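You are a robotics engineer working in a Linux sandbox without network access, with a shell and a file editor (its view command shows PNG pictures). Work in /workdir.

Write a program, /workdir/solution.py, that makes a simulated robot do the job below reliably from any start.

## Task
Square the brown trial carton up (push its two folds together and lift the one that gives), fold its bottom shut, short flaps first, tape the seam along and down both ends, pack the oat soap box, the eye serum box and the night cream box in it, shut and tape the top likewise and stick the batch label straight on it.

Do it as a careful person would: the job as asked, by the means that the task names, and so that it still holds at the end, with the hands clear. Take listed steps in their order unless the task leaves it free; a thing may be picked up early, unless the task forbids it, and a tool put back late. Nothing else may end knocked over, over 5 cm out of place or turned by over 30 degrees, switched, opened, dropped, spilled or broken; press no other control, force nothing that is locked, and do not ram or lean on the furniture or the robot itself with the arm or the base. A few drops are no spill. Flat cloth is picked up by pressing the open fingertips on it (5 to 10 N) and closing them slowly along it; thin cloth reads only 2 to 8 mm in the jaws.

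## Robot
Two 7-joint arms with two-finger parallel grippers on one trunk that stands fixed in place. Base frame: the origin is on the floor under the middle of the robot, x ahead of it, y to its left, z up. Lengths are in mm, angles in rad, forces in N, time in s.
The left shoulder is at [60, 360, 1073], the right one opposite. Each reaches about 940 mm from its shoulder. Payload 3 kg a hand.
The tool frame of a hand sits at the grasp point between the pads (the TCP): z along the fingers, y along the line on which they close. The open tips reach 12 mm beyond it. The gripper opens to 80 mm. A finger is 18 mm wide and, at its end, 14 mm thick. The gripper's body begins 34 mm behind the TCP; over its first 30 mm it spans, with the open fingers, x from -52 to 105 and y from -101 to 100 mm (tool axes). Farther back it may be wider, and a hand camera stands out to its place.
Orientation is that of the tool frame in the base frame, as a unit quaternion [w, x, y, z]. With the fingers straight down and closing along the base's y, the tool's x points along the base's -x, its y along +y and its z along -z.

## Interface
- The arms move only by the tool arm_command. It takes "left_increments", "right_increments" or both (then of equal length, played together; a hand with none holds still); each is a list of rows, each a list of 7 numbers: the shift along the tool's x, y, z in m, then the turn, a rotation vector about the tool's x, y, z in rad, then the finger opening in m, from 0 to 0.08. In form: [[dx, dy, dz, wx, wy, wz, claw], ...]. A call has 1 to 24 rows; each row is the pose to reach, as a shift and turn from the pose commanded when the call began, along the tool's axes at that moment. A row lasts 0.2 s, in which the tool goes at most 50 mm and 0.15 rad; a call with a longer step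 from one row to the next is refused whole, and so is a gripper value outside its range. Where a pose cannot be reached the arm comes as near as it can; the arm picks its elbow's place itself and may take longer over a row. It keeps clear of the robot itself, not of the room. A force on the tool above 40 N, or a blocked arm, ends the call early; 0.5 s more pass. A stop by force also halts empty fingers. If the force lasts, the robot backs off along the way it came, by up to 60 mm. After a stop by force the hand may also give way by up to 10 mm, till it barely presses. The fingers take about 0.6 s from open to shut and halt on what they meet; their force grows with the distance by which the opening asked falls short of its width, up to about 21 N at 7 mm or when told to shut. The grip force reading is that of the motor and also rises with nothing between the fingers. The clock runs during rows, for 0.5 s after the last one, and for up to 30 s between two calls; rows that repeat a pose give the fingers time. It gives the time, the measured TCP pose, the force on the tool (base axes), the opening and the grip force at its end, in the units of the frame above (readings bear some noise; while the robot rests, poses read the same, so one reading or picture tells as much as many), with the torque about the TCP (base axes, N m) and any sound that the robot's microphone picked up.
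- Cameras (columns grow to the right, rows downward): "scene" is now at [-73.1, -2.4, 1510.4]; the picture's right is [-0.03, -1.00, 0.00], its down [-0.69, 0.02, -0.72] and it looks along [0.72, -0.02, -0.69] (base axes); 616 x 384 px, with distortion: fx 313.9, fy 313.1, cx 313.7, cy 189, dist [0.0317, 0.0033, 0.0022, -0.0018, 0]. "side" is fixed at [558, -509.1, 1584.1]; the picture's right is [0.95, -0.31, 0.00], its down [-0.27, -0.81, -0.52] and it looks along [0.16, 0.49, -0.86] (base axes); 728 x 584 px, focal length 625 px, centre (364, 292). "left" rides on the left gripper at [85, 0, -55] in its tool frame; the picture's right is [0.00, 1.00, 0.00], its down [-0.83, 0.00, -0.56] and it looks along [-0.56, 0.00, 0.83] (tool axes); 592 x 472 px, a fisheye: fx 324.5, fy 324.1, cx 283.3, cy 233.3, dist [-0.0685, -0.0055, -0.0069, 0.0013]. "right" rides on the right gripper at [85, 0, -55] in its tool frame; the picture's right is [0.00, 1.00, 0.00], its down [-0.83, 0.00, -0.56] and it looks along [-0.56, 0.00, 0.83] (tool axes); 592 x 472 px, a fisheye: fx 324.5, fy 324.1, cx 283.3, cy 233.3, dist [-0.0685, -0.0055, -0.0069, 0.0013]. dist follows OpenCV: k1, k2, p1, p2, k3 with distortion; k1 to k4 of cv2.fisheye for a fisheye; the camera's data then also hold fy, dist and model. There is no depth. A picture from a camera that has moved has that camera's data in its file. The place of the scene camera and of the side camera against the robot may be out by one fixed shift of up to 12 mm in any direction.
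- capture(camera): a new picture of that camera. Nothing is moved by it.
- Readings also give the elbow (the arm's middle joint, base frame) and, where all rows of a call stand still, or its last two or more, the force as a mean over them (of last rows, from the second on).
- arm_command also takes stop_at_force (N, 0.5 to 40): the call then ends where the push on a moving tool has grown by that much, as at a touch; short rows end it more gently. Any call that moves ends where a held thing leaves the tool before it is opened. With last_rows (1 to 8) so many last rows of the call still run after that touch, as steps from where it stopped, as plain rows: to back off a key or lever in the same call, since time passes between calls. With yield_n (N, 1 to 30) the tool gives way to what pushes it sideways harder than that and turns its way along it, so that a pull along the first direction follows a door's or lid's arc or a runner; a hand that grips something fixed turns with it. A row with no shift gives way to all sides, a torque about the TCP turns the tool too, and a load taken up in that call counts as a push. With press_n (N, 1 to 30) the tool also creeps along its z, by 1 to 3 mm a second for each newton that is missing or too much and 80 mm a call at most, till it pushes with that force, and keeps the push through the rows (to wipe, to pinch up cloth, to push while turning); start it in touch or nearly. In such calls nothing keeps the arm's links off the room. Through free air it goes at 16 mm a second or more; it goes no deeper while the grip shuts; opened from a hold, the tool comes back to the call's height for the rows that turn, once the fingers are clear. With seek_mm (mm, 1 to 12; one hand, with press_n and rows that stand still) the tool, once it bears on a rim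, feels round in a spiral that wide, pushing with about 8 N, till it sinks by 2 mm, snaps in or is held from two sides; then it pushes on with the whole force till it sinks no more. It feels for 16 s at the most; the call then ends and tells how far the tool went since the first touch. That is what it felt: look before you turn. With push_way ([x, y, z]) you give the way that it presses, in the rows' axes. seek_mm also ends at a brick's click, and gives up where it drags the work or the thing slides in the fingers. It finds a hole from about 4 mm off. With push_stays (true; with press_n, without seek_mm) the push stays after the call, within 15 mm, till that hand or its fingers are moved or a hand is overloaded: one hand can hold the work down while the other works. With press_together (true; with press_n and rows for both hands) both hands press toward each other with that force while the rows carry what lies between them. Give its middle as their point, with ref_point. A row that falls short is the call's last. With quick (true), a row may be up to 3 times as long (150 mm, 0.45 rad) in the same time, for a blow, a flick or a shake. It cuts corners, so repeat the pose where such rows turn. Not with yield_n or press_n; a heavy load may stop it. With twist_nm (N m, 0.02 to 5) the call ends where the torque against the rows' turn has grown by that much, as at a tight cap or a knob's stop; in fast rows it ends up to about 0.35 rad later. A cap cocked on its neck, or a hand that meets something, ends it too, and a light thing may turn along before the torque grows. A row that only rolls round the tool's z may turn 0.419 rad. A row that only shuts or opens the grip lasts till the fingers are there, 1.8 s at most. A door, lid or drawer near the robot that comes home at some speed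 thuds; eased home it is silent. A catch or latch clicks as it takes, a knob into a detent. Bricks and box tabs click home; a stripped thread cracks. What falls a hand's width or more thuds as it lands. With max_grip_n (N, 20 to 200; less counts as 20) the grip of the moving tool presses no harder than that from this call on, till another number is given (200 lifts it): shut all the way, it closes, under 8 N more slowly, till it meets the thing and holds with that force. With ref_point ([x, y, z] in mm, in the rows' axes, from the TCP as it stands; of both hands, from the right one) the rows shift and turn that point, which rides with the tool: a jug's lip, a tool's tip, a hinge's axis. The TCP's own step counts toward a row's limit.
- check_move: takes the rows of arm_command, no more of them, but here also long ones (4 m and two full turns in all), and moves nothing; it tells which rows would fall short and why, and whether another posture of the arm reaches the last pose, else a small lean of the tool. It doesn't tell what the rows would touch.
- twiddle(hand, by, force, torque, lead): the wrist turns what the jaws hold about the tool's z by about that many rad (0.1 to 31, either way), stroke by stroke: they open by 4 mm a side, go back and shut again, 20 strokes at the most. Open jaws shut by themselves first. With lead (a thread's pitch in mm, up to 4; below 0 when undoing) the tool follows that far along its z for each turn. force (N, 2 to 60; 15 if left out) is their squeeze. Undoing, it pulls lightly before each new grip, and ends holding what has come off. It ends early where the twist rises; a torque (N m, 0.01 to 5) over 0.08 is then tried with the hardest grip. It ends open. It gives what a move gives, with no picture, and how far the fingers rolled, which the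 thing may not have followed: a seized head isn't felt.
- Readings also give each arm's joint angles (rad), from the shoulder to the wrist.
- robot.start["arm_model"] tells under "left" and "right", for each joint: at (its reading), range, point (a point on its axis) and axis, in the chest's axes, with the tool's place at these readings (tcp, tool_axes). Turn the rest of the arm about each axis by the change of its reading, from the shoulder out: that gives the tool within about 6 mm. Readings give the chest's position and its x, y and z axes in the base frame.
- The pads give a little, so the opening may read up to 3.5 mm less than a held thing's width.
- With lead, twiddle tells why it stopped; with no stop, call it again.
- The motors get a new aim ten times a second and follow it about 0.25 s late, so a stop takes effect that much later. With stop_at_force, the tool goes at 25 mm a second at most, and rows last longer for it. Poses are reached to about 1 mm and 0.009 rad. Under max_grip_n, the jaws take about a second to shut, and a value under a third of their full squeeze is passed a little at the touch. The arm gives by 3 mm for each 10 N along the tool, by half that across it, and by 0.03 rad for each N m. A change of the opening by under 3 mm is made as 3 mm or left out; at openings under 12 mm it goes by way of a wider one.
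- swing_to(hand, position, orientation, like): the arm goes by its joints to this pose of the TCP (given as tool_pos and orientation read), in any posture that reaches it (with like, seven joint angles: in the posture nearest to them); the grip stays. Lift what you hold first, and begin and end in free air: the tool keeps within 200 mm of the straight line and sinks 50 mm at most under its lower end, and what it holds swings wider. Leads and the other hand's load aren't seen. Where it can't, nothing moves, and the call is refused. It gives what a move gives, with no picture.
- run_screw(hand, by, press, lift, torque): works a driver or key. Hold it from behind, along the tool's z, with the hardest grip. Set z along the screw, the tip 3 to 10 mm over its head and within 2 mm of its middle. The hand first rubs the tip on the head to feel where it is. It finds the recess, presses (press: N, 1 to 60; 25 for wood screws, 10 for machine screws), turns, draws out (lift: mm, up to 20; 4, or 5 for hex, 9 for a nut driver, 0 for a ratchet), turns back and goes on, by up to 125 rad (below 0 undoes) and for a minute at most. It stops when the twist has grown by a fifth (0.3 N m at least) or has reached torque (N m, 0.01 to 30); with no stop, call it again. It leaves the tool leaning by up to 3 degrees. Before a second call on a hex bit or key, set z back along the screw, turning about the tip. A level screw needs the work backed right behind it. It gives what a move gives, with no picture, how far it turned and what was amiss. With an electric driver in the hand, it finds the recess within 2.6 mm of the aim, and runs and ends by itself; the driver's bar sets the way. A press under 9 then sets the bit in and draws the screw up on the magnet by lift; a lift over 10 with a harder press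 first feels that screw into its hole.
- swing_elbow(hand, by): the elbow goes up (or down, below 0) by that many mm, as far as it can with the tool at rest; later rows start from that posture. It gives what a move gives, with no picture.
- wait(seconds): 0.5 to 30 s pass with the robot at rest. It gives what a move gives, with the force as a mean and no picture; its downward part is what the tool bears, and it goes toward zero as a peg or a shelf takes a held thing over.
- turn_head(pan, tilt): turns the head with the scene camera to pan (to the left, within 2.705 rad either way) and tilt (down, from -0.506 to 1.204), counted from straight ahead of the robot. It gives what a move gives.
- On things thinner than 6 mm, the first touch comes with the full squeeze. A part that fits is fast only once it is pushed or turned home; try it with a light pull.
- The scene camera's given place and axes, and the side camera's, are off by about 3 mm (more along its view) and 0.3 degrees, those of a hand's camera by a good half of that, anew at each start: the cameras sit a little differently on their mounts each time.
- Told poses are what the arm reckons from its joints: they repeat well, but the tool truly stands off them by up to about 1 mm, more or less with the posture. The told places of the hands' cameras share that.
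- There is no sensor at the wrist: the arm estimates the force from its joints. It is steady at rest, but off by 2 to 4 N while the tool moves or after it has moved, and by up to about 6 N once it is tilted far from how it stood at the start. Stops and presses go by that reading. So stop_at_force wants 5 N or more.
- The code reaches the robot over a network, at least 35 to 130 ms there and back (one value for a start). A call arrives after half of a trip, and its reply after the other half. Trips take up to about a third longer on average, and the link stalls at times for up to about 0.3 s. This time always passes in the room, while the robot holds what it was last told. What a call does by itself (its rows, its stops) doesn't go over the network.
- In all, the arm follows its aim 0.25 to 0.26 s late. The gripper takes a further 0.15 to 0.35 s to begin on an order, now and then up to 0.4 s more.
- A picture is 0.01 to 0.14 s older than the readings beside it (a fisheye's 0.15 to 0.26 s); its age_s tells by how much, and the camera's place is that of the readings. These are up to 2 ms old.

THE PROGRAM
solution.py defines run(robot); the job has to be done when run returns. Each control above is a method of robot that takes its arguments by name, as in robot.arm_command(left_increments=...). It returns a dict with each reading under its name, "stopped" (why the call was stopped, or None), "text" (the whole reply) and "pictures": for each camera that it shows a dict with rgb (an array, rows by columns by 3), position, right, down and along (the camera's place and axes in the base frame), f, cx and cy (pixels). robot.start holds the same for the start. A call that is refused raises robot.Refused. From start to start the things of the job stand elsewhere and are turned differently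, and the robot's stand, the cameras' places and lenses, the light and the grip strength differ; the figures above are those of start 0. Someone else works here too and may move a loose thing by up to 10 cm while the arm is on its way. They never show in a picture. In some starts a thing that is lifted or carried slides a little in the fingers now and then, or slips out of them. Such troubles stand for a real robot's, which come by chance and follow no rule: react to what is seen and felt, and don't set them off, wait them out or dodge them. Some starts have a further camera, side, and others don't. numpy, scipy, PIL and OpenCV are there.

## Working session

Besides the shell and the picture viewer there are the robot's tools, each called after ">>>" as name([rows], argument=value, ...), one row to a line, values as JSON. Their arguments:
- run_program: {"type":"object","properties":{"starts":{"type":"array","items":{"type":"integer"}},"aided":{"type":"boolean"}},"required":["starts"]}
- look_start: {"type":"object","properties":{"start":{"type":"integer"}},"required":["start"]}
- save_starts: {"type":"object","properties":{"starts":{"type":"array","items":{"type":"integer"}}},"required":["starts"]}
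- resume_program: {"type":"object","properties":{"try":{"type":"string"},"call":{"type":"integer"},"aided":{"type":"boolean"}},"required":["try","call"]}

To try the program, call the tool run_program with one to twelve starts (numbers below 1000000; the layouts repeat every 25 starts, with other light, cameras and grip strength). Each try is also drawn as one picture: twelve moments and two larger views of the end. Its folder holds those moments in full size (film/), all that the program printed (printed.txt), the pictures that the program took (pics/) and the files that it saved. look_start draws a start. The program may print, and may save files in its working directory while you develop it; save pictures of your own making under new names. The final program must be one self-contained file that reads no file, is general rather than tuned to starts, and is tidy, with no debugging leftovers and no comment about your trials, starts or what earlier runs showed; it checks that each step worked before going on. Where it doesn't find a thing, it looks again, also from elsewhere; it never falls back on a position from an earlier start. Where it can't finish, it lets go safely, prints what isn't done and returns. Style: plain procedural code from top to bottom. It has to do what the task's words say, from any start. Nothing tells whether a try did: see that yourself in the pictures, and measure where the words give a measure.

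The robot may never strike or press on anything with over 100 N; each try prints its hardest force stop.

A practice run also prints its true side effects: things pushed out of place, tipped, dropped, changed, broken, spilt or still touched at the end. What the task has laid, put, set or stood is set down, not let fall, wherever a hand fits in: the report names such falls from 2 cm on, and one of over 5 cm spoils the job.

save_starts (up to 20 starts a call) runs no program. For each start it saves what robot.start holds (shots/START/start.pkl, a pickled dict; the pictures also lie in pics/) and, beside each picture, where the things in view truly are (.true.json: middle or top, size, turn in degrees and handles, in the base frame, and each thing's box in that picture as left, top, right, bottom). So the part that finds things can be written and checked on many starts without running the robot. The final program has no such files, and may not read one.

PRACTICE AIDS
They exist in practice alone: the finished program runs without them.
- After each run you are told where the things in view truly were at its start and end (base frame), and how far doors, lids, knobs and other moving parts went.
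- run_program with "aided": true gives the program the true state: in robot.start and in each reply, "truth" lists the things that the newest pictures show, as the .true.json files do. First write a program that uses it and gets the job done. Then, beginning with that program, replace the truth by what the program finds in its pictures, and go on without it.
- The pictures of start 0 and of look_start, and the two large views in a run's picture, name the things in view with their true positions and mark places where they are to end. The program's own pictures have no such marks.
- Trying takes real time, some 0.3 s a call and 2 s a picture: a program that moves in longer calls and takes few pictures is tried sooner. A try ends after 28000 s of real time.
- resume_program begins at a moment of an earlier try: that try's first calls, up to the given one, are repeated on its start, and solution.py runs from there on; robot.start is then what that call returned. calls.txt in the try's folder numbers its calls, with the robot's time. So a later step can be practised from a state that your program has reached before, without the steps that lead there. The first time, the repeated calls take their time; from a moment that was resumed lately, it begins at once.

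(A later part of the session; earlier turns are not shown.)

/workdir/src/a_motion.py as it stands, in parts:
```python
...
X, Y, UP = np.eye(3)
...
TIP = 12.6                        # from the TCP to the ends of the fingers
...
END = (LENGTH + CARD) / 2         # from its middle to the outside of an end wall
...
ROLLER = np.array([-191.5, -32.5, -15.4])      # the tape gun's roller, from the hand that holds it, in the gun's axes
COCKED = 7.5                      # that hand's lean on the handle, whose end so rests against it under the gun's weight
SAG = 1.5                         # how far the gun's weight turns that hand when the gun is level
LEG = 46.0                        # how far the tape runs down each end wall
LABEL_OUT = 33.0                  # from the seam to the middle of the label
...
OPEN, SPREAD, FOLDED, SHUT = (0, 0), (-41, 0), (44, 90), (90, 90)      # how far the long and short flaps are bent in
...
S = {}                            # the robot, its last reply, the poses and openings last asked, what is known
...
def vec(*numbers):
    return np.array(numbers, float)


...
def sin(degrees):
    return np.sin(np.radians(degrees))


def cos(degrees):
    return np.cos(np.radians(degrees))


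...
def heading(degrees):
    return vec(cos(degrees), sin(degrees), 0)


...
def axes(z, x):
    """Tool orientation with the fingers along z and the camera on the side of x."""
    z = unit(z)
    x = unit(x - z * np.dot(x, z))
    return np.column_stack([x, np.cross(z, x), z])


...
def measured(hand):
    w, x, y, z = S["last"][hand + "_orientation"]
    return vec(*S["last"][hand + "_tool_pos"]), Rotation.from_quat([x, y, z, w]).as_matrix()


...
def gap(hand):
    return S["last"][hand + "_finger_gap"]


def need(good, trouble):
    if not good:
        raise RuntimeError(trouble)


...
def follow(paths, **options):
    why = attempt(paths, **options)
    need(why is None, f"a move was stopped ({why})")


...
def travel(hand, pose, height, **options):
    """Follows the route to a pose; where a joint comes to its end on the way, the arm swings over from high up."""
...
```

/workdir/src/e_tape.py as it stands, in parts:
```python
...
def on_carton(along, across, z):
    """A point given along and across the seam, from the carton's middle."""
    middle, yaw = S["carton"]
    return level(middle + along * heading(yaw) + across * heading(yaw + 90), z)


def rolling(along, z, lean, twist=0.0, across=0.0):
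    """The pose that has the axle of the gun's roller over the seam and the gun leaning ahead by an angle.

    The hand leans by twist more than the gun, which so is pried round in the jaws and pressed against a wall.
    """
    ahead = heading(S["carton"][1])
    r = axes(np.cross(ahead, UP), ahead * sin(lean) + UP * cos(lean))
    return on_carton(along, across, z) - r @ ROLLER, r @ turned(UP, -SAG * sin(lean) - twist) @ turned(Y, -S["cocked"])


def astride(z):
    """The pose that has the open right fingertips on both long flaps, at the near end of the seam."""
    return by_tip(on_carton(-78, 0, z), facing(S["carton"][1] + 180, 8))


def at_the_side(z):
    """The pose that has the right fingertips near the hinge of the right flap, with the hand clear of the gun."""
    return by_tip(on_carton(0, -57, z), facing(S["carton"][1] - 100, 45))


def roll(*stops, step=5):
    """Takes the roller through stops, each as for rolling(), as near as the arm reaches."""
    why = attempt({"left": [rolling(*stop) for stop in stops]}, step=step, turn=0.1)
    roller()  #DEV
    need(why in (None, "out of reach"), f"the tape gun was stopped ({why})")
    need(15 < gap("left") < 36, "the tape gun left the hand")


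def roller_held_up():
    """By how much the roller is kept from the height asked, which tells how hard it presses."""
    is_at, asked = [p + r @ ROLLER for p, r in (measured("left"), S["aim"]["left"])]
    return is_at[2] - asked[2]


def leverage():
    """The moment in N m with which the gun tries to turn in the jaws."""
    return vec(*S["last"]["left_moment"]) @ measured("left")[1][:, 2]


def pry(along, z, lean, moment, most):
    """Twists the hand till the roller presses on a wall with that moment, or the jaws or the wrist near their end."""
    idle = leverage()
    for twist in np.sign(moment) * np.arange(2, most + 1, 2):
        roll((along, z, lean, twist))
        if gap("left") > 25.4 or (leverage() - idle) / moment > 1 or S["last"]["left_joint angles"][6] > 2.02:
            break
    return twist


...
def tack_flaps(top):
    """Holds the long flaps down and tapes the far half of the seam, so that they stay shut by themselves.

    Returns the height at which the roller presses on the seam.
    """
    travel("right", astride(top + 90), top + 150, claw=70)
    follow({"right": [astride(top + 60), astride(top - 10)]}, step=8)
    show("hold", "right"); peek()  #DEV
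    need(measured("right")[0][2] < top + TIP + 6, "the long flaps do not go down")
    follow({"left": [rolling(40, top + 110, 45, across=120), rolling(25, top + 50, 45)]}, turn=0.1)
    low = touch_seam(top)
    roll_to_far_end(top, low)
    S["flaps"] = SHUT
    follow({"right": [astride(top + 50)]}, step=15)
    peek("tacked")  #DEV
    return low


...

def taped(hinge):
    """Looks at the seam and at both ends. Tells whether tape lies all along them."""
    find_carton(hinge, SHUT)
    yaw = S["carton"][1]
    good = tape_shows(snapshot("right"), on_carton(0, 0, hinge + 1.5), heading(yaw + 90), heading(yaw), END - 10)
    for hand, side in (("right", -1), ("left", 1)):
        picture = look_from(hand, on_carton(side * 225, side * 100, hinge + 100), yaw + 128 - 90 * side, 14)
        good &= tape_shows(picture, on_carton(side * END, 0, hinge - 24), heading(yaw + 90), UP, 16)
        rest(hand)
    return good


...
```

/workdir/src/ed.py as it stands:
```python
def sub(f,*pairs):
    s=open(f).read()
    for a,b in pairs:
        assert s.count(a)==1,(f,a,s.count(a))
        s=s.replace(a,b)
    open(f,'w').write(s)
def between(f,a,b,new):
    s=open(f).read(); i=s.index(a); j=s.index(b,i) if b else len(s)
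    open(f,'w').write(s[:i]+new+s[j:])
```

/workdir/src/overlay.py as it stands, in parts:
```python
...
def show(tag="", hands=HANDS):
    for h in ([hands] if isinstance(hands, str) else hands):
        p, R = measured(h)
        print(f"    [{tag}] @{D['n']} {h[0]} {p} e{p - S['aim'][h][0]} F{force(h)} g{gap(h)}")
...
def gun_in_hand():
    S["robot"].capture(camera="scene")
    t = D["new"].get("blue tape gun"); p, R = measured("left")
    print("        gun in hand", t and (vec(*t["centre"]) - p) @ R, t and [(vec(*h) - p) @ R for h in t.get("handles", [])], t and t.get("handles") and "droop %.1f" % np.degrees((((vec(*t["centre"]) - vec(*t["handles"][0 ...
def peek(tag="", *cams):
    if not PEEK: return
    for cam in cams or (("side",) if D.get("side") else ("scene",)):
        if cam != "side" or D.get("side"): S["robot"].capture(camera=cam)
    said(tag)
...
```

```bash
cd /workdir; cat runs/084*/log.txt | cut -c1-330
```

```text
    roller @245 [-143.5    1.1  958.9] e [-1.6  1.1 -0.1] F [ 2.2 -6.2] M 0.49 T -0.13 g22.1 R [-8.5 22.5] 
TRY -75 10
    roller @246 [-138.2    0.1  834.6] e [0.1 0.1 0.5] F [-0.3 -5.1] M 0.38 T 0.09 g22.1 R [-8.7 22.9] 
    roller @247 [-116.8   -0.1  833.2] e [-6.4 -0.1 -0. ] F [-5.5 -6.4] M -0.20 T -0.57 g22.1 R [-4.2 21.6] 
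        gun in hand [-58.9  18.5  -5. ] [array([ 33.4,   0.3, -20.1])] droop 9.7
{'name': 'blue tape gun', 'centre': [539.0, -33.0, 975.0], 'size': [307.0, 125.0, 58.0], 'yaw': -143.0, 'tilt': 90, 'foot_top_z': [812.0, 1138.0], 'handles': [[568.0, -11.0, 1063.0]]} (array([647.3,  55.8, 730. ]), np.float64(39.281273001320564))
    T  @248 bb=90 bt=1 bw=92 fb=90 lb=90 lw=88 rb=90 rt=-0 rw=88 | mid [653.5  58.  856. ] az 39.4 | C [607.0, 119.0, 856.0] y-141 t90 | inside [655.0, 60.0, 901.0] y-141 tNone
    roller @249 [-137.8    0.6  834.6] e [0.5 0.6 0.5] F [ 1.9 -6.6] M 0.47 T 0.07 g22.1 R [-4.8 21.9] 
TRY -66 10
    roller @250 [-138.1   -0.   843.2] e [ 0.2 -0.   0.1] F [ 2.2 -8.6] M 0.46 T 0.07 g22.1 R [-4.5 21.8] 
    roller @251 [-116.6    0.5  842.4] e [-6.2  0.5  0.2] F [-2.5 -7.2] M -0.07 T -0.63 g22.1 R [-4.6 21.9] 
        gun in hand [-58.8  18.   -3.9] [array([ 33.2,   0.2, -20.4])] droop 10.5
{'name': 'blue tape gun', 'centre': [540.0, -33.0, 984.0], 'size': [307.0, 125.0, 58.0], 'yaw': -142.0, 'tilt': 90, 'foot_top_z': [821.0, 1147.0], 'handles': [[568.0, -10.0, 1072.0]]} (array([647.3,  55.8, 730. ]), np.float64(39.281273001320564))
    T  @252 bb=90 bt=1 bw=92 fb=90 lb=90 lw=88 rb=90 rt=-0 rw=88 | mid [653.5  58.  856. ] az 39.4 | C [607.0, 119.0, 856.0] y-141 t90 | inside [655.0, 60.0, 901.0] y-141 tNone
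    roller @253 [-137.6    0.2  842.9] e [ 0.7  0.2 -0.2] F [ 2.1 -6.6] M 0.50 T 0.11 g22.1 R [-4.9 21.9] 
TRY -58 10
    roller @254 [-138.3    0.   850.8] e [-0.   0.  -0.3] F [ 1.4 -7.1] M 0.53 T 0.07 g22.1 R [-4.5 21.5] 
    roller @255 [-116.4    0.7  850. ] e [-6.   0.7 -0.2] F [-2.9 -7.2] M -0.13 T -0.66 g22.1 R [-5. 22.] 
        gun in hand [-59.5  18.1  -3.9] [array([ 32.5,   0.3, -20.4])] droop 10.5
{'name': 'blue tape gun', 'centre': [540.0, -33.0, 991.0], 'size': [307.0, 125.0, 58.0], 'yaw': -142.0, 'tilt': 90, 'foot_top_z': [828.0, 1154.0], 'handles': [[568.0, -10.0, 1079.0]]} (array([647.3,  55.8, 730. ]), np.float64(39.281273001320564))
    T  @256 bb=90 bt=1 bw=92 fb=90 lb=90 lw=88 rb=90 rt=-0 rw=88 | mid [653.5  58.  856. ] az 39.4 | C [607.0, 119.0, 856.0] y-141 t90 | inside [655.0, 60.0, 901.0] y-141 tNone
    roller @257 [-138.3    0.1  851.1] e [ 0.1  0.1 -0. ] F [ 2.4 -6.4] M 0.55 T 0.08 g22.1 R [-4.5 21.7] 
TRY -52 10
    roller @258 [-137.7   -0.2  857.4] e [ 0.6 -0.2  0.3] F [ 1.3 -7.8] M 0.51 T 0.15 g22.1 R [-4.7 21.8] 
    roller @259 [-116.3    0.5  855.9] e [-5.9  0.5 -0.3] F [-3.7 -7.2] M -0.17 T -0.64 g22.1 R [-4.3 21.5] 
        gun in hand [-59.3  18.1  -4. ] [array([ 32.7,   0.1, -20.2])] droop 10.3
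{'name': 'blue tape gun', 'centre': [540.0, -33.0, 997.0], 'size': [307.0, 125.0, 58.0], 'yaw': -141.0, 'tilt': 90, 'foot_top_z': [834.0, 1160.0], 'handles': [[568.0, -10.0, 1085.0]]} (array([647.3,  55.8, 730. ]), np.float64(39.281273001320564))
    T  @260 bb=90 bt=1 bw=92 fb=90 lb=90 lw=88 rb=90 rt=-0 rw=88 | mid [653.5  58.  856. ] az 39.4 | C [607.0, 119.0, 856.0] y-141 t90 | inside [656.0, 60.0, 901.0] y-141 tNone
    roller @261 [-138.1   -0.   857.1] e [ 0.2 -0.  -0.1] F [ 2.3 -6.3] M 0.45 T 0.08 g22.1 R [-3.8 21.1] 
TRY -46 10
    roller @262 [-138.     0.1  863.2] e [0.3 0.1 0. ] F [ 0.9 -9. ] M 0.45 T 0.10 g22.1 R [-4.5 21.6] 
    roller @263 [-116.8    0.3  861.9] e [-6.4  0.3 -0.2] F [-2.3 -6.3] M -0.19 T -0.82 g22.1 R [-4.4 21.7] 
        gun in hand [-59.7  18.4  -4.2] [array([ 32.7,   0.2, -20.1])] droop 10.1
{'name': 'blue tape gun', 'centre': [540.0, -33.0, 1003.0], 'size': [307.0, 125.0, 58.0], 'yaw': -142.0, 'tilt': 90, 'foot_top_z': [840.0, 1166.0], 'handles': [[569.0, -10.0, 1091.0]]} (array([647.3,  55.8, 730. ]), np.float64(39.281273001320564))
    T  @264 bb=90 bt=1 bw=92 fb=90 lb=90 lw=88 rb=90 rt=-0 rw=88 | mid [653.5  58.  856. ] az 39.4 | C [607.0, 119.0, 856.0] y-141 t90 | inside [656.0, 60.0, 901.0] y-141 tNone
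    roller @265 [-138.5   -0.1  863.5] e [-0.2 -0.1  0.4] F [ 1.6 -6.6] M 0.50 T -0.01 g22.1 R [-4.5 22. ] 
TRY -40 7.5
    roller @266 [-138.2    0.5  869.6] e [0.1 0.5 0.5] F [ 1.3 -8.5] M 0.50 T 0.00 g22.1 R [-4.2 21.5] 
    roller @267 [-115.7    0.   867.7] e [-5.3  0.  -0.4] F [-2.4 -7.5] M -0.21 T -0.56 g22.1 R [-4.4 21.6] 
        gun in hand [-59.6  18.   -3.9] [array([ 32.4,   0.2, -20.4])] droop 10.5
{'name': 'blue tape gun', 'centre': [542.0, -35.0, 1008.0], 'size': [307.0, 125.0, 58.0], 'yaw': -129.0, 'tilt': 93, 'foot_top_z': [844.0, 1172.0], 'handles': [[567.0, -9.0, 1096.0]]} (array([647.3,  55.8, 730. ]), np.float64(39.281273001320564))
    T  @268 bb=90 bt=1 bw=92 fb=90 lb=90 lw=88 rb=90 rt=-0 rw=88 | mid [653.5  58.  856. ] az 39.4 | C [607.0, 119.0, 856.0] y-141 t90 | inside [656.0, 60.0, 901.0] y-141 tNone
    roller @269 [-137.7    0.9  869.5] e [0.6 0.9 0.3] F [ 2.6 -6.6] M 0.52 T 0.06 g22.1 R [-4.3 21.7] 
TRY -34 7.5
    roller @270 [-137.6    0.9  875.6] e [0.7 0.9 0.5] F [ 1.8 -8.4] M 0.44 T 0.12 g22.1 R [-4.2 21.7] 
    roller @271 [-115.1    0.2  874.1] e [-4.7  0.2 -0. ] F [-4.1 -6.5] M -0.34 T -0.48 g22.1 R [-4.2 21.7] 
        gun in hand [-60.   18.2  -3.7] [array([ 31.9,   0.3, -20.4])] droop 10.6
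{'name': 'blue tape gun', 'centre': [542.0, -35.0, 1014.0], 'size': [307.0, 125.0, 58.0], 'yaw': -129.0, 'tilt': 93, 'foot_top_z': [850.0, 1178.0], 'handles': [[567.0, -9.0, 1102.0]]} (array([647.3,  55.8, 730. ]), np.float64(39.281273001320564))
    T  @272 bb=90 bt=1 bw=92 fb=90 lb=90 lw=88 rb=90 rt=-0 rw=88 | mid [653.5  58.  856. ] az 39.4 | C [607.0, 119.0, 856.0] y-141 t90 | inside [656.0, 60.0, 901.0] y-141 tNone
    roller @273 [-137.3    0.4  875.2] e [1.  0.4 0.1] F [ 2.6 -6.8] M 0.43 T 0.20 g22.1 R [-4.2 21.7] 
TRY -28 7.5
    roller @274 [-137.4    0.6  880.9] e [ 0.9  0.6 -0.2] F [ 2.  -8.5] M 0.46 T 0.20 g22.1 R [-4.5 22. ] 
    roller @275 [-117.3    0.8  879.9] e [-6.9  0.8 -0.2] F [-2.9 -7.8] M -0.19 T -0.90 g22.1 R [-4.1 21.4] 
        gun in hand [-59.9  17.7  -3.3] [array([ 31.3,   0.1, -20.6])] droop 11.0
{'name': 'blue tape gun', 'centre': [542.0, -35.0, 1020.0], 'size': [307.0, 125.0, 58.0], 'yaw': -129.0, 'tilt': 92, 'foot_top_z': [855.0, 1184.0], 'handles': [[567.0, -8.0, 1107.0]]} (array([647.3,  55.8, 730. ]), np.float64(39.281273001320564))
    T  @276 bb=90 bt=1 bw=92 fb=90 lb=90 lw=88 rb=90 rt=-0 rw=88 | mid [653.5  58.  856. ] az 39.4 | C [607.0, 119.0, 856.0] y-141 t90 | inside [656.0, 60.0, 901.0] y-141 tNone
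    roller @277 [-138.     0.1  881.4] e [0.3 0.1 0.3] F [ 2.4 -7.7] M 0.48 T 0.06 g22.1 R [-3.7 21.3] 
END @277 t=570.0 real=66
```

```bash
cd /workdir/src; cat ed.py; python3 - <<'EOF'
from ed import *
sub('e_tape.py',
('''def rolling(along, z, lean, twist=0.0, across=0.0):
    """The pose that has the axle of the gun's roller over the seam and the gun leaning ahead by an angle.

    The hand leans by twist more than the gun, which so is pried round in the jaws and pressed against a wall.
    """
    ahead = heading(S["carton"][1])
    r = axes(np.cross(ahead, UP), ahead * sin(lean) + UP * cos(lean))
    return on_carton(along, across, z) - r @ ROLLER, r''',
'''def rolling(along, z, lean, twist=0.0, askew=0.0):
    """The pose that has the axle of the gun's roller over the seam and the gun leaning ahead by an angle.

    The hand leans by twist more than the gun, which so is pried round in the jaws and pressed against a wall.
    With the gun a little askew to the seam, the wrist can twist further.
    """
    ahead = heading(S["carton"][1] + askew)
    r = axes(np.cross(ahead, UP), ahead * sin(lean) + UP * cos(lean))
    return on_carton(along, 0, z) - r @ ROLLER, r'''),
('''    follow({"left": [rolling(40, top + 110, 45, across=120), rolling(25, top + 50, 45)]}, turn=0.1)''',
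'''    p, r = rolling(25, top + 50, 45)
    follow({"left": [(p + on_carton(15, 120, 60) - on_carton(0, 0, 0), r), (p, r)]}, turn=0.1)'''))
EOF
PEEK=0 ./mk.py dev '
top=BOTTOM_UP+1.5; low=top+9
travel("right", at_the_side(top + 50), top + 70, claw=0)
follow({"right": [at_the_side(top - 5)]}, step=8)
S["sounds"] = []
roll((0, top + 60, 10), (-END - 28, top + 50, 10), step=40)
roll((-END - 24, top - 34, 15), step=15)
for tw in range(-4,-19,-2):
    roll((-END - 13, top - 34, 15, tw))
    if S["sounds"]: break
gun_in_hand()
roll((-END - 13, top - 3, 15, tw), step=4)
roll((-END - 12, top - 3, 15), (-END - 12, top + 15, 18), (-END + 6, top + 17, 41))
gun_in_hand()
roll((-END + 10, low + 2, 41), (0, low, 41))
roll((END - 6, low - 3, 41), step=7)
roll((END + 34, low, 49), (END + 36, top - 18, 49, 0, 10))
gun_in_hand()
for tw in range(0,27,2):
    roll((END + 13, top - 18, 49, tw, 10)); print("      j7", tw, np.degrees(S["last"]["left_joint angles"][6]))
gun_in_hand()
roll((END + 13, top - 42, 49, tw, 10), step=4)
for lean in range(46, 21, -2):
    roll((END + 13, top - 42, lean, tw, 10)); print("      lean", lean)
    if "snap" in S["sounds"]: break
roll((END + 25, top - LEG, lean), (END + 30, top - LEG + 10, 35), (END + 30, top + 60, 35), step=12)
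gun_in_hand()
follow({"right": [at_the_side(top + 50)]}, step=15)
lay_gun_down(); rest(*HANDS); print(taped(BOTTOM_UP))
' 083_start101 tape_seam
```

```text
def sub(f,*pairs):
    s=open(f).read()
    for a,b in pairs:
        assert s.count(a)==1,(f,a,s.count(a))
        s=s.replace(a,b)
    open(f,'w').write(s)
def between(f,a,b,new):
    s=open(f).read(); i=s.index(a); j=s.index(b,i) if b else len(s)
    open(f,'w').write(s[:i]+new+s[j:])
resume 083_start101 call 242
```

>>> resume_program(try="083_start101", call=242, aided=true)

```text
start 101: the program ran to its end; ended at 649 s after 62 calls; force stops 0; side effects: none; picture: runs/085_start101/film.png
truly, at the start (base frame, mm): brown trial carton middle [677.0, 213.0, 732.0], turned -71.0 degrees; oat soap box middle [753.0, -102.0, 745.0], turned 145.0 degrees; brown trial carton inside top [635.0, 199.0, 808.0], turned -71.0 degrees; eye serum box middle [587.0, -90.0, 747.0], turned -91.0 degrees; night cream box middle [623.0, -197.0, 750.0], turned 135.0 degrees; batch label middle [651.0, 448.0, 805.0], turned -82.0 degrees; brown trial carton left bottom flap middle [585.0, 220.0, 738.0], turned to 0.0 degrees (shut 90.0, open 0.0); label feeder middle [677.0, 452.0, 767.0], turned -82.0 degrees; brown trial carton back bottom flap middle [641.0, 43.0, 741.0], turned to 0.0 degrees (shut 90.0, open 0.0); brown trial carton left wall middle [666.0, 247.0, 738.0], turned to 2.0 degrees (shut 90.0, open 0.0); brown trial carton front bottom flap middle [593.0, 185.0, 732.0], turned to 0.0 degrees (shut 90.0, open 0.0); brown trial carton left top flap middle [746.0, 274.0, 738.0], turned to 0.0 degrees (shut 90.0, open 0.0); brown trial carton back wall middle [725.0, 71.0,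 741.0], turned to 178.0 degrees (shut 90.0, open 0.0); brown trial carton front top flap middle [761.0, 242.0, 732.0], turned to 0.0 degrees (shut 90.0, open 0.0)
truly, at the end (base frame, mm): brown trial carton middle [606.0, 118.0, 856.0], turned -141.0 degrees; oat soap box middle [614.0, -354.0, 745.0], turned 1.0 degrees; brown trial carton inside top [655.0, 59.0, 901.0], turned -141.0 degrees; eye serum box middle [802.0, -354.0, 747.0], turned -179.0 degrees; night cream box middle [702.0, -354.0, 750.0], turned 91.0 degrees; batch label middle [651.0, 448.0, 805.0], turned -82.0 degrees; label feeder middle [677.0, 452.0, 767.0], turned -82.0 degrees; brown trial carton front bottom flap middle [630.0, 89.0, 907.0], turned to 90.3 degrees (shut 90.0, open 0.0); brown trial carton left bottom flap middle [709.0, 105.0, 903.0], turned to 90.1 degrees (shut 90.0, open 0.0); brown trial carton left wall middle [740.0, 129.0, 856.0], turned to 88.3 degrees (shut 90.0, open 0.0); brown trial carton front top flap middle [606.0, 118.0, 768.0], turned to 0.5 degrees (shut 90.0, open 0.0)
truly, parts that move: brown trial carton left bottom flap turns from 90 (shut) to 0 (open) degrees: 0 at the start, 0 to 90.1 on the way, 90.1 at the end; brown trial carton back bottom flap turns from 90 (shut) to 0 (open) degrees: 0 at the start, 0 to 90.3 on the way, 90.3 at the end; brown trial carton left wall turns from 90 (shut) to 0 (open) degrees: 2 at the start, 2 to 88.3 on the way, 88.3 at the end; brown trial carton front bottom flap turns from 90 (shut) to 0 (open) degrees: 0 at the start, 0 to 90.3 on the way, 90.3 at the end; brown trial carton left top flap turns from 90 (shut) to 0 (open) degrees: 0 at the start, 0 to 0 on the way, 0 at the end; brown trial carton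 back wall turns from 90 (shut) to 0 (open) degrees: 178 at the start, 91.7 to 178 on the way, 91.7 at the end; brown trial carton front top flap turns from 90 (shut) to 0 (open) degrees: 0 at the start, 0 to 0.7 on the way, 0.5 at the end; brown trial carton right bottom flap turns from 90 (shut) to 0 (open) degrees: 90.4 at the start, 90.4 to 90.4 on the way, 90.4 at the end
False
END @304 t=648.5 real=160
```

```bash
cd /workdir; cat runs/085*/log.txt | cut -c1-150
```

```text
    roller @245 [-143.5    1.1  958.9] e [-1.6  1.1 -0.1] F [ 2.2 -6.2] M 0.49 T -0.13 g22.1 R [-8.5 22.5] 
    roller @246 [-138.4    0.3  875. ] e [-0.   0.3 -0.2] F [ 1.1 -5.3] M 0.46 T -0.03 g22.1 R [-8.6 22.6] 
    roller @247 [-119.1    0.2  874.3] e [-5.4  0.2  0.1] F [-2.6 -6.4] M -0.12 T -0.68 g22.1 R [-7.8 22.3] 
    roller @248 [-114.3    0.3  874.3] e [-7.3  0.3  0.2] F [-2.6 -6. ] M -0.39 T -0.91 g22.1 R [-6.1 21.4] 
    roller @249 [-106.7    0.4  873.6] e [-6.4  0.4 -0.7] F [-2.5 -6.8] M -0.39 T -0.68 g22.8 R [-5.6 21.5] r
        gun in hand [-58.7  21.1  -4.7] [array([ 32.4,  -1.9, -20.6])] droop 10.1
    roller @251 [-106.4    0.1  905.4] e [-6.2  0.1  0.1] F [-1.3 -8.8] M -0.27 T -0.68 g22.8 R [-5.7 21.6] rr
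    roller @253 [-109.8    0.6  927.3] e [ 0.   0.6 -0.4] F [ 0.8 -6.1] M 0.63 T 0.13 g22.1 R [-6.2 22.2] rr
        gun in hand [-60.8  17.7  -4. ] [array([ 31.5,  -0.1, -20.3])] droop 10.3
    roller @255 [ -6.4   1.  923.9] e [-3.5  1.   4.1] F [ 0.3 -1. ] M -0.28 T -0.73 g22.4 R [-5.6 21.5] rrrrr
    roller @256 [ 99.5   0.9 920.8] e [-4.6  0.9  4.1] F [-0.4  0.4] M -0.37 T -0.81 g22.8 R [-5.6 21.4] rrrrrrrr
    roller @257 [146.3   0.3 892.9] e [ 0.2  0.8 -0.6] F [ 1.4 -6.2] M 0.68 T 0.14 g22.1 R [-6. 22.] rrrrrrrrr
        gun in hand [-60.5  17.   -6.2] [array([ 32.4,   0.6, -19.6])] droop 8.6
    roller @259 [127.3   0.3 894.7] e [4.2 0.8 1.3] F [ 8.5 -4.1] M 1.05 T 0.46 g23.4 R [-5.5 21.6] rrrrrrrrrsrs
      j7 0 91.3867683233663
    roller @260 [121.8   0.4 899. ] e [3.7 1.8 1. ] F [ 6.7 -4.8] M 1.07 T 0.52 g24.1 R [-5.9 22.1] rrrrrrrrrsrs
      j7 2 93.50671216535035
    roller @261 [117.5  -0.6 902.7] e [4.2 1.6 0.1] F [ 6.7 -4.4] M 1.12 T 0.59 g24.8 R [-5.7 21.7] rrrrrrrrrsrs
      j7 4 95.2828813302559
    roller @262 [113.   -1.9 906.8] e [ 4.5  1.2 -0.6] F [ 4.3 -5.6] M 1.19 T 0.61 g25.4 R [-6.3 22.2] rrrrrrrrrsrs
      j7 6 96.88716315662221
    roller @263 [108.   -2.5 911.9] e [ 3.9  1.4 -0.6] F [ 4.8 -4.7] M 1.16 T 0.59 g26.1 R [-5.8 21.8] rrrrrrrrrsrs
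      j7 8 98.8925154395801
    roller @264 [104.1  -2.8 916.4] e [ 4.3  1.9 -1.2] F [ 5.6 -5.1] M 1.18 T 0.69 g27.1 R [-5.6 21.4] rrrrrrrrrsrs
      j7 10 100.61138882497256
    roller @265 [100.   -4.2 921.4] e [ 4.5  1.1 -1.5] F [ 6.9 -4.6] M 1.26 T 0.64 g27.7 R [-5.8 21.9] rrrrrrrrrsrs
      j7 12 102.61674110793044
    roller @266 [ 96.1  -5.  925.8] e [ 4.4  1.1 -2.6] F [ 6.7 -4.8] M 1.32 T 0.85 g28.7 R [-5.9 21.9] rrrrrrrrrsrs
      j7 14 103.87724825721824
    roller @267 [ 92.9  -5.6 931.2] e [ 5.1  1.1 -2.8] F [ 7.4 -5.2] M 1.42 T 0.81 g29.4 R [-6. 22.] rrrrrrrrrsrs
      j7 16 105.71071320163688
    roller @268 [ 90.   -5.5 935.6] e [ 5.8  1.8 -4.1] F [ 7.2 -5.6] M 1.50 T 1.00 g30.4 R [-6.1 22.2] rrrrrrrrrsrs
      j7 18 107.3149950280032
    roller @269 [ 86.4  -6.6 942. ] e [ 5.5  1.4 -3.5] F [ 8.6 -5.6] M 1.51 T 1.02 g31.4 R [-5.9 22. ] rrrrrrrrrsrs
      j7 20 109.09116419290874
    roller @270 [ 84.1  -6.9 947.1] e [ 6.5  1.6 -4.4] F [ 8.7 -5.6] M 1.62 T 1.11 g32.0 R [-6.  22.2] rrrrrrrrrsrs
      j7 22 110.69544601927504
    roller @271 [ 81.1  -8.1 952.6] e [ 6.5  1.  -4.9] F [ 9.3 -4. ] M 1.59 T 1.21 g33.3 R [-5.9 22. ] rrrrrrrrrsrs
      j7 24 112.4716151841806
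    roller @272 [ 78.3  -8.3 958.1] e [ 6.4  1.3 -5.6] F [ 9.3 -6.8] M 1.80 T 1.34 g34.3 R [-6.6 22.4] rrrrrrrrrsrs
      j7 26 114.01860123103383
        gun in hand [-60.5 -13.7  -6.4] [array([ 29.1,  15.2, -18.2])] droop 7.6
    roller @274 [ 78.1  -7.9 935.9] e [ 6.2  1.6 -3.8] F [11.1 -5.1] M 1.75 T 1.16 g34.3 R [-6.2 22.5] rrrrrrrrrsrs
    roller @275 [ 75.   -9.  933.1] e [ 6.7  1.2 -3.5] F [11.3 -5.9] M 1.63 T 1.12 g34.3 R [-6.2 22.1] rrrrrrrrrsrs
      lean 46
    roller @276 [141.    0.1 970.1] e [ 0.6  0.1 -0.2] F [ 0.2 -8. ] M 0.52 T 0.13 g25.4 R [-5.2 21.7] rrrrrrrrrsrs
        gun in hand [-65.2   5.7  -4.7] [array([ 28.5,   5.7, -19.5])] droop 9.4
> lay_gun_down @278 t=592
    fit [653.   59.3  39.3] 0.981
    T  @292 bb=90 bw=92 fb=90 ft=0 lb=90 lw=88 rb=90 rw=88 | mid [653.5  58.  856. ] az 39.4 | C [606.0, 118.0, 856.0] y-141 t90 | inside [655.0, 59.0
    tape seen 1.00 min 0.17 med 0.21
    tape seen 1.00 min 0.22 med 0.22
    tape seen 1.00 min 0.02 med 0.19
False
END @304 t=648.5 real=160
```

```bash
cd /workdir/src; python3 /tmp/legs.py 085_start101 2>&1 | tail -1; python3 - <<'EOF'
from ed import *
between('e_tape.py','def pry(','def taped(','''def pry(along, z, lean, askew, moment, most):
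    """Twists the hand till the roller presses on a wall with that moment, or the jaws or the wrist near their end."""
    idle = leverage()
    for twist in np.sign(moment) * np.arange(2, most + 1, 2):
        roll((along, z, lean, twist, askew))
        if gap("left") > 28.5 or (leverage() - idle) / moment > 1 or S["last"]["left_joint angles"][6] > 2.02:
            break
    return twist


def roll_to_far_end(top, most):
    """Rolls on over the edge and down the far wall, and raises the handle there till the blade cuts.

    The hand twists by most at the most to press the roller on that wall.
    """
    wall, askew = END + 17, 10
    roll((END - 6, top + 3, 41), step=7)
    roll((END + 34, top + 6, 49), (END + 36, top - 14, 55, 0, askew))
    twist = pry(wall, top - 14, 55, askew, 0.75, most)
    roll((wall, top - LEG, 55, twist, askew), step=4)
    peek()  #DEV
    S["sounds"] = []
    for lean in range(46, 21, -4):
        roll((wall, top - LEG, lean, twist, askew))
        if "snap" in S["sounds"]:
            break
    roll((wall + 14, top - LEG, lean, 0, askew), (END + 36, top - LEG + 10, 35), (END + 36, top + 60, 35), step=12)
    need("snap" in S["sounds"], "the tape was not cut")
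    gun_in_hand()  #DEV


def touch_seam(top):
    """Presses the roller on the seam. Returns the height of the carton's top as the gun in the hand feels it.

    Where the tape does not take, the gun has swung aside in the jaws, and the hand tries other leans.
    """
    for S["cocked"] in COCKED + vec(1.5, 5, -2, -5.5):
        roll((25, top + 22, 45), step=10)
        gun_in_hand()  #DEV
        S["sounds"] = []
        for z in np.arange(top + 12, top - 9, -4):
            roll((25, z, 45), step=4)
            if roller_held_up() > 2.5:
                break
        felt = z + roller_held_up() - 12
        roll((29, felt + 6, 45), step=4)
        if "rip" in S["sounds"]:
            return felt
        roll((25, top + 22, 45), step=10)
    raise RuntimeError("the tape does not take")


def tack_flaps(top):
    """Holds the long flaps down and tapes the far half of the seam, so that they stay shut by themselves.

    Returns the height of the carton's top as the gun feels it.
    """
    travel("right", astride(top + 90), top + 150, claw=70)
    follow({"right": [astride(top + 60), astride(top - 10)]}, step=8)
    show("hold", "right"); peek()  #DEV
    need(measured("right")[0][2] < top + TIP + 6, "the long flaps do not go down")
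    p, r = rolling(25, top + 50, 45)
    follow({"left": [(p + 120 * heading(S["carton"][1] + 83) + 60 * UP, r), (p, r)]}, turn=0.1)
    felt = touch_seam(top)
    roll_to_far_end(felt, 2)
    S["flaps"] = SHUT
    follow({"right": [astride(top + 50)]}, step=15)
    peek("tacked")  #DEV
    return felt


def tape_seam(top, felt):
    """Runs one strip up the near wall, along the seam and down the far wall."""
    travel("right", at_the_side(top + 50), top + 70, claw=0)
    follow({"right": [at_the_side(top - 5)]}, step=8)
    show("side", "right"); peek()  #DEV
    S["sounds"] = []  #DEV
    roll((0, felt + 60, 10), (-END - 28, felt + 50, 10), step=40)
    roll((-END - 24, felt - LEG, 15), step=15)
    twist = pry(-END - 13, felt - LEG, 15, 0, -0.8, 12)
    roll((-END - 13, felt - 3, 15, twist), step=4)
    roll((-END - 12, felt - 3, 15), (-END - 12, felt + 15, 18), (-END + 6, felt + 17, 41))
    roll((-END + 10, felt + 8, 41), (0, felt + 6, 41))
    peek()  #DEV
    roll_to_far_end(felt, 16)
    follow({"right": [at_the_side(top + 50)]}, step=15)


''')
sub('a_motion.py',('LEG = 46.0                        # how far the tape runs down each end wall','LEG = 44.0                        # how far the roller runs down each end wall'))
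EOF
PEEK=0 ./mk.py dev 'go_on(6,7)' 083_start101 s6
```

```text
085_start101 [[62.0, 38.5]]
resume 083_start101 call 186
```

>>> resume_program(try="083_start101", call=186, aided=true)

```text
start 101: the program ran to its end; ended at 652 s after 108 calls; force stops 0; side effects: none; picture: runs/086_start101/film.png
truly, at the start (base frame, mm): brown trial carton middle [677.0, 213.0, 732.0], turned -71.0 degrees; oat soap box middle [753.0, -102.0, 745.0], turned 145.0 degrees; brown trial carton inside top [635.0, 199.0, 808.0], turned -71.0 degrees; eye serum box middle [587.0, -90.0, 747.0], turned -91.0 degrees; night cream box middle [623.0, -197.0, 750.0], turned 135.0 degrees; batch label middle [651.0, 448.0, 805.0], turned -82.0 degrees; brown trial carton left bottom flap middle [585.0, 220.0, 738.0], turned to 0.0 degrees (shut 90.0, open 0.0); label feeder middle [677.0, 452.0, 767.0], turned -82.0 degrees; brown trial carton back bottom flap middle [641.0, 43.0, 741.0], turned to 0.0 degrees (shut 90.0, open 0.0); brown trial carton left wall middle [666.0, 247.0, 738.0], turned to 2.0 degrees (shut 90.0, open 0.0); brown trial carton front bottom flap middle [593.0, 185.0, 732.0], turned to 0.0 degrees (shut 90.0, open 0.0); brown trial carton left top flap middle [746.0, 274.0, 738.0], turned to 0.0 degrees (shut 90.0, open 0.0); brown trial carton back wall middle [725.0, 71.0, 741.0], turned to 178.0 degrees (shut 90.0, open 0.0); brown trial carton front top flap middle [761.0, 242.0, 732.0], turned to 0.0 degrees (shut 90.0, open 0.0)
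truly, at the end (base frame, mm): brown trial carton middle [605.0, 118.0, 856.0], turned -141.0 degrees; oat soap box middle [614.0, -354.0, 745.0], turned 1.0 degrees; brown trial carton inside top [654.0, 59.0, 901.0], turned -141.0 degrees; eye serum box middle [802.0, -354.0, 747.0], turned -179.0 degrees; night cream box middle [702.0, -354.0, 750.0], turned 91.0 degrees; batch label middle [651.0, 448.0, 805.0], turned -82.0 degrees; label feeder middle [677.0, 452.0, 767.0], turned -82.0 degrees; brown trial carton front bottom flap middle [629.0, 89.0, 907.0], turned to 90.2 degrees (shut 90.0, open 0.0); brown trial carton left bottom flap middle [709.0, 105.0, 903.0], turned to 90.0 degrees (shut 90.0, open 0.0); brown trial carton left wall middle [739.0, 128.0, 856.0], turned to 88.2 degrees (shut 90.0, open 0.0)
truly, parts that move: brown trial carton left bottom flap turns from 90 (shut) to 0 (open) degrees: 0 at the start, 0 to 150.2 on the way, 90 at the end; brown trial carton back bottom flap turns from 90 (shut) to 0 (open) degrees: 0 at the start, -75.2 to 90.3 on the way, 90.3 at the end; brown trial carton left wall turns from 90 (shut) to 0 (open) degrees: 2 at the start, 2 to 135 on the way, 88.2 at the end; brown trial carton front bottom flap turns from 90 (shut) to 0 (open) degrees: 0 at the start, -76.2 to 90.3 on the way, 90.2 at the end; brown trial carton left top flap turns from 90 (shut) to 0 (open) degrees: 0 at the start, 0 to 0 on the way, 0 at the end; brown trial carton back wall turns from 90 (shut) to 0 (open) degrees: 178 at the start, 45 to 178 on the way, 91.8 at the end; brown trial carton front top flap turns from 90 (shut) to 0 (open) degrees: 0 at the start, -0.2 to 1 on the way, 0.6 at the end; brown trial carton back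 top flap turns from 90 (shut) to 0 (open) degrees: 0 at the start, -0.1 to 1 on the way, 0.7 at the end
The carton is packed, taped and labelled.
END @294 t=652.3 real=290
```

```bash
cd /workdir; cat runs/086*/log.txt | grep -v "^ *white\|^ *gun \[" | cut -c1-140; echo; head -30 runs/083_start9/log.txt | cut -c1-160; head -30 runs/083_start105/log.txt | cut -c1-160
```

```text
STEP 6 tape the bottom @186 t=445
    fit [647.4  56.   39.2] 0.973
    T  @189 bb=45 bw=92 fb=44 ft=1 lb=88 lw=88 rb=90 | C [605.0, 118.0, 856.0] y-141 t90 | inside [653.0, 59.0, 901.0] y-141 tNone
> take_gun @189 t=448
    [nip] @204 l [713.6 593.1 778.5] e[0.4 0.1 0.5] F[1.6 1.9 0.9] g21.8
    [deep] @213 l [703.  632.8 744.7] e[0.1 0.1 0.4] F[1.1 2.4 0.1] g39.9
        gun in hand [-55.7  16.9  -2.9] [array([ 35.8,  -0.2, -21.7])] droop 11.9
    fit [647.4  56.   39.3] 0.973
    T  @224 bb=45 bw=92 fb=44 lb=88 lt=0 lw=88 rb=90 rw=88 | mid [651.5  57.  856. ] az 39.4 | C [605.0, 118.0, 856.0] y-141 t90 | inside [6
> tack_flaps @224 t=505
    [hold] @226 r [586.8   5.9 921.9] e[ 1.2  0.4 10.4] F[-3.5 -4.1 19.7] g67.7
    roller @228 [ 22.6   0.8 933.9] e [0.5 0.8 0.7] F [ 1.5 -6.9] M 0.54 T 0.09 g22.1 R [-4.8 19.6] 
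        gun in hand [-55.5  17.5  -1.8] [array([ 35.4,  -0.2, -21.7])] droop 12.6
    roller @230 [ 21.6   0.2 924.1] e [-0.4  0.2  1. ] F [ 2.  -4.1] M 0.24 T -0.10 g21.8 R [-5.7 20.3] 
    roller @231 [ 18.5   0.8 924. ] e [-3.6  0.8  4.9] F [2.1 0.2] M -0.19 T -0.68 g21.8 R [-5.1 19.8] r
    roller @232 [ 21.4   0.5 922.9] e [-4.6  0.5  5. ] F [-0.6 -0.2] M -0.37 T -0.85 g22.1 R [-5.1 20. ] r
    roller @233 [ 98.4   1.5 919.4] e [-5.7  1.5  4.7] F [-0.3  0.5] M -0.29 T -1.08 g22.4 R [-5.  19.9] rrr
    roller @234 [146.   -0.7 899.3] e [-0.1 -0.2  0.4] F [ 1.5 -6. ] M 0.77 T 0.02 g22.4 R [-5.6 20.2] rrrr
    roller @235 [126.4  -0.8 902.6] e [ 3.7  0.4 -1.3] F [ 4.5 -6.5] M 1.03 T 0.46 g23.1 R [-5.3 19.6] rrrr
    roller @236 [125.9  -0.9 872.3] e [ 3.2  0.4 -1.6] F [ 3.4 -5.6] M 1.08 T 0.44 g23.1 R [-5.6 20.1] rrrr
   ** 237 heard: snap
    roller @237 [123.8  -1.2 871.6] e [ 1.9  0.2 -0.7] F [ 6.4 -7.7] M 1.01 T 0.31 g23.1 R [-4.7 19.7] s
    roller @238 [146.8  -0.3 970.6] e [ 0.4 -0.3 -0.6] F [ 2.3 -5.8] M 0.63 T 0.11 g23.1 R [-5.8 20.3] s
        gun in hand [-57.2  12.7  -3.2] [array([ 35.6,   2.9, -20.7])] droop 11.0
> tape_seam @240 t=540
    [side] @242 r [688.6   4.3 923.7] e[ 0.8  0.2 10.8] F[-5.3 -4.3 22.8] g0.0
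    roller @243 [-139.9    0.1  959.6] e [ 2.   0.1 -0.3] F [-0.6 -5.8] M 0.35 T 0.09 g22.1 R [-5.8 22.3] 
    roller @244 [-136.5    0.1  866.2] e [1.8 0.1 0.2] F [ 0.3 -5.7] M 0.45 T 0.13 g22.1 R [-6.  22.7] 
    roller @245 [-120.7   -0.1  865.5] e [-0.1 -0.1  0.1] F [-1.5 -6.4] M 0.41 T -0.17 g22.1 R [-6.3 22.7] 
    roller @246 [-118.    -0.6  865.8] e [-4.2 -0.6  0.7] F [-2.6 -7. ] M -0.17 T -0.58 g22.1 R [-5.3 22.3] 
    roller @247 [-112.7   -0.9  864.7] e [-5.7 -0.9 -0.3] F [-3.5 -6.9] M -0.31 T -0.74 g22.4 R [-5.5 22.4] r
    roller @248 [-106.9   -0.5  865.2] e [-6.7 -0.5 -0. ] F [-4.1 -6.5] M -0.34 T -0.89 g23.1 R [-5.1 22.1] r
    roller @249 [-100.1   -0.9  865.5] e [-6.7 -0.9 -0.1] F [-3.4 -6.9] M -0.32 T -0.82 g23.8 R [-5.5 22.5] r
    roller @250 [-92.8  -0.7 866.2] e [-6.1 -0.7 -0. ] F [-3.6 -6.9] M -0.40 T -0.75 g24.4 R [-5.7 22.7] r
    roller @251 [-92.3   0.5 906.8] e [-5.6  0.5 -0.4] F [-2.3 -7.8] M -0.35 T -0.75 g24.4 R [-6.1 22.7] rrr
    roller @253 [-108.3   -0.4  927.9] e [ 1.5 -0.4 -0.7] F [ 1.2 -6.9] M 0.58 T 0.31 g22.1 R [-6.5 22.9] rrr
    roller @254 [ -7.4   0.7 922. ] e [-4.6  0.7  4.4] F [-0.7 -0.1] M -0.33 T -0.83 g22.4 R [-5.9 22.4] rrrrrr
    roller @255 [ 99.5   0.8 918.8] e [-4.6  0.8  4.1] F [-2.   1.1] M -0.42 T -0.88 g23.1 R [-5.7 22.4] rrrrrrrrr
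    roller @256 [146.6   0.2 898.1] e [ 0.4  0.7 -0.8] F [ 1.1 -5.5] M 0.70 T 0.14 g22.4 R [-5.9 22.7] rrrrrrrrrr
    roller @257 [125.1  -1.6 903.2] e [ 2.5 -0.3 -0.7] F [ 5.9 -5.9] M 1.11 T 0.43 g23.8 R [-6.  22.7] rrrrrrrrrr
    roller @258 [121.3  -2.2 907.5] e [ 3.  -0.1 -1.6] F [ 4.2 -6.7] M 1.18 T 0.44 g24.8 R [-6.1 22.8] rrrrrrrrrr
    roller @259 [118.   -2.4 912.1] e [ 3.8  0.4 -2.2] F [ 4.5 -6.5] M 1.21 T 0.65 g25.1 R [-5.8 22.5] rrrrrrrrrr
    roller @260 [113.9  -3.1 917.8] e [ 3.7  0.4 -2.1] F [ 4.8 -7. ] M 1.30 T 0.65 g26.1 R [-6.1 22.8] rrrrrrrrrrr
    roller @261 [110.6  -4.1 922.8] e [ 4.1  0.1 -2.6] F [ 5.3 -6.5] M 1.27 T 0.75 g26.7 R [-6.3 22.9] rrrrrrrrrrr
    roller @262 [107.8  -4.  927.6] e [ 5.   0.7 -3.5] F [ 5.  -7.5] M 1.33 T 0.74 g27.4 R [-6.  22.8] rrrrrrrrrrr
    roller @263 [103.6  -5.4 933.7] e [ 4.1 -0.1 -3.2] F [ 6.9 -7.1] M 1.47 T 0.76 g28.4 R [-6.3 22.9] rrrrrrrrrrr
    roller @264 [103.7  -4.2 905. ] e [ 4.2  1.2 -2. ] F [ 6.2 -4.5] M 1.38 T 0.69 g28.4 R [-6.4 23.1] rrrrrrrrrrrr
   ** 265 heard: snap
    roller @265 [ 97.2  -6.6 899.2] e [ 3.4 -0.2 -2. ] F [ 6.2 -7.5] M 1.36 T 0.65 g28.4 R [-5.2 22.3] s
    roller @266 [145.9  -0.8 972.1] e [-0.5 -0.8  0.9] F [ 0.5 -8.6] M 0.55 T -0.08 g24.4 R [-5.9 23. ] s
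        gun in hand [-66.7   8.3  -2.7] [array([ 26.7,   3.7, -19. ])] droop 10.4
> lay_gun_down @268 t=595
    fit [651.9  59.2  39.4] 0.98
    T  @282 bb=90 bw=92 fb=90 lb=90 lw=88 rb=90 rw=88 | mid [652.5  57.  856. ] az 39.4 | C [605.0, 118.0, 856.0] y-141 t90 | inside [654.0,
    tape seen 1.00 min 0.17 med 0.21
    tape seen 1.00 min 0.21 med 0.22
    tape seen 1.00 min 0.18 med 0.19
The carton is packed, taped and labelled.
END @294 t=652.3 real=290

STEP 0 find the table @0 t=0
   table 595.0 -563.0
STEP 1 set the boxes aside @5 t=6
    box oat soap box (array([ 730. , -359.5]), 147, 52.0) true ([732.0, -362.0, 745.0], 148.0, 0)
    box eye serum box (array([ 861.4, -292.8]), 160, 34.0) true ([864.0, -295.0, 747.0], 161.0, 0)
    box night cream box (array([ 679. , -261.7]), 45, 52.0) true ([681.0, -264.0, 750.0], -44.0, 0)
> take_box @14 t=17
    box oat soap box (array([ 730.4, -358.4]), 146, 52.0) true ([732.0, -362.0, 745.0], 148.0, 0)
    grip 21.3
    park oat soap box [ 730.4 -358.4  751. ] lean [  0.   0. -57.] -> [ 660. -501.  730.]
    box oat soap box (array([ 661.1, -499.4]), 166, 52.0) true ([664.0, -502.0, 745.0], 167.0, 0)
> take_box @27 t=39
    box eye serum box (array([ 861.6, -291.5]), 161, 34.0) true ([864.0, -295.0, 747.0], 161.0, 0)
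    grip 22.0
    park eye serum box [ 861.6 -291.5  756. ] lean [  9.4  -3.1 -56.1] -> [ 850. -501.  730.]
    box eye serum box (array([ 851.4, -498.6]), 170, 34.0) true ([853.0, -501.0, 747.0], 170.0, 0)
> take_box @40 t=61
    box night cream box None true ([681.0, -264.0, 750.0], -44.0, 0)
    box night cream box (array([ 679.5, -261.2]), 46, 52.0) true ([681.0, -264.0, 750.0], -44.0, 0)
> take_box @45 t=67
    box night cream box (array([ 679.5, -261.1]), 136, 52.0) true ([681.0, -264.0, 750.0], -44.0, 0)
> take_box @47 t=69
    box night cream box (array([ 679.7, -261. ]), 45, 52.0) true ([681.0, -264.0, 750.0], -44.0, 0)
> take_box @49 t=72
    box night cream box (array([ 679.6, -261.2]), 135, 52.0) true ([681.0, -264.0, 750.0], -44.0, 0)
> take_box @51 t=74
    box night cream box (array([ 679.5, -261.2]), 46, 52.0) true ([681.0, -264.0, 750.0], -44.0, 0)
> take_box @53 t=76
    box night cream box (array([ 679.5, -261.3]), 46, 52.0) true ([681.0, -264.0, 750.0], -44.0, 0)
> take_box @55 t=78
STEP 0 find the table @0 t=0
   table 541.0 -557.0
STEP 1 set the boxes aside @5 t=6
    box oat soap box (array([ 798. , -221.7]), 122, 52.0) true ([796.0, -222.0, 745.0], 121.0, 0)
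    box eye serum box (array([ 794.6, -347.4]), 23, 34.0) true ([794.0, -347.0, 747.0], -157.0, 0)
    box night cream box (array([ 608.7, -286.6]), 88, 52.0) true ([609.0, -287.0, 750.0], 179.0, 0)
> take_box @14 t=18
    box eye serum box (array([ 794.2, -346.5]), 23, 34.0) true ([794.0, -347.0, 747.0], -157.0, 0)
    grip 24.2
    park eye serum box [ 794.2 -346.5  755. ] lean [  0.   0. -57.] -> [ 796. -495.  730.]
    box eye serum box (array([ 795.7, -493.9]), 169, 34.0) true ([796.0, -495.0, 747.0], 169.0, 0)
> take_box @27 t=39
    box night cream box (array([ 610. , -285.8]), 89, 52.0) true ([609.0, -287.0, 750.0], 179.0, 0)
    grip 22.7
    park night cream box [ 610.  -285.8  761. ] lean [  0.   0. -57.] -> [ 696. -495.  730.]
    box night cream box (array([ 694.4, -493.7]), 78, 52.0) true ([694.0, -494.0, 750.0], 78.0, 0)
> take_box @40 t=65
    box oat soap box None true ([796.0, -222.0, 745.0], 121.0, 0)
    box oat soap box (array([ 798.6, -221.5]), 122, 52.0) true ([796.0, -222.0, 745.0], 121.0, 0)
> take_box @45 t=71
    box oat soap box (array([ 798.6, -221.6]), 122, 52.0) true ([796.0, -222.0, 745.0], 121.0, 0)
> take_box @47 t=72
    box oat soap box (array([ 798.6, -221.4]), 121, 52.0) true ([796.0, -222.0, 745.0], 121.0, 0)
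> take_box @49 t=74
    box oat soap box (array([ 798.6, -221.5]), 122, 52.0) true ([796.0, -222.0, 745.0], 121.0, 0)
> take_box @51 t=76
    box oat soap box (array([ 798.6, -221.5]), 122, 52.0) true ([796.0, -222.0, 745.0], 121.0, 0)
> take_box @53 t=78
    box oat soap box (array([ 798.7, -221.5]), 121, 52.0) true ([796.0, -222.0, 745.0], 121.0, 0)
> take_box @55 t=79
```

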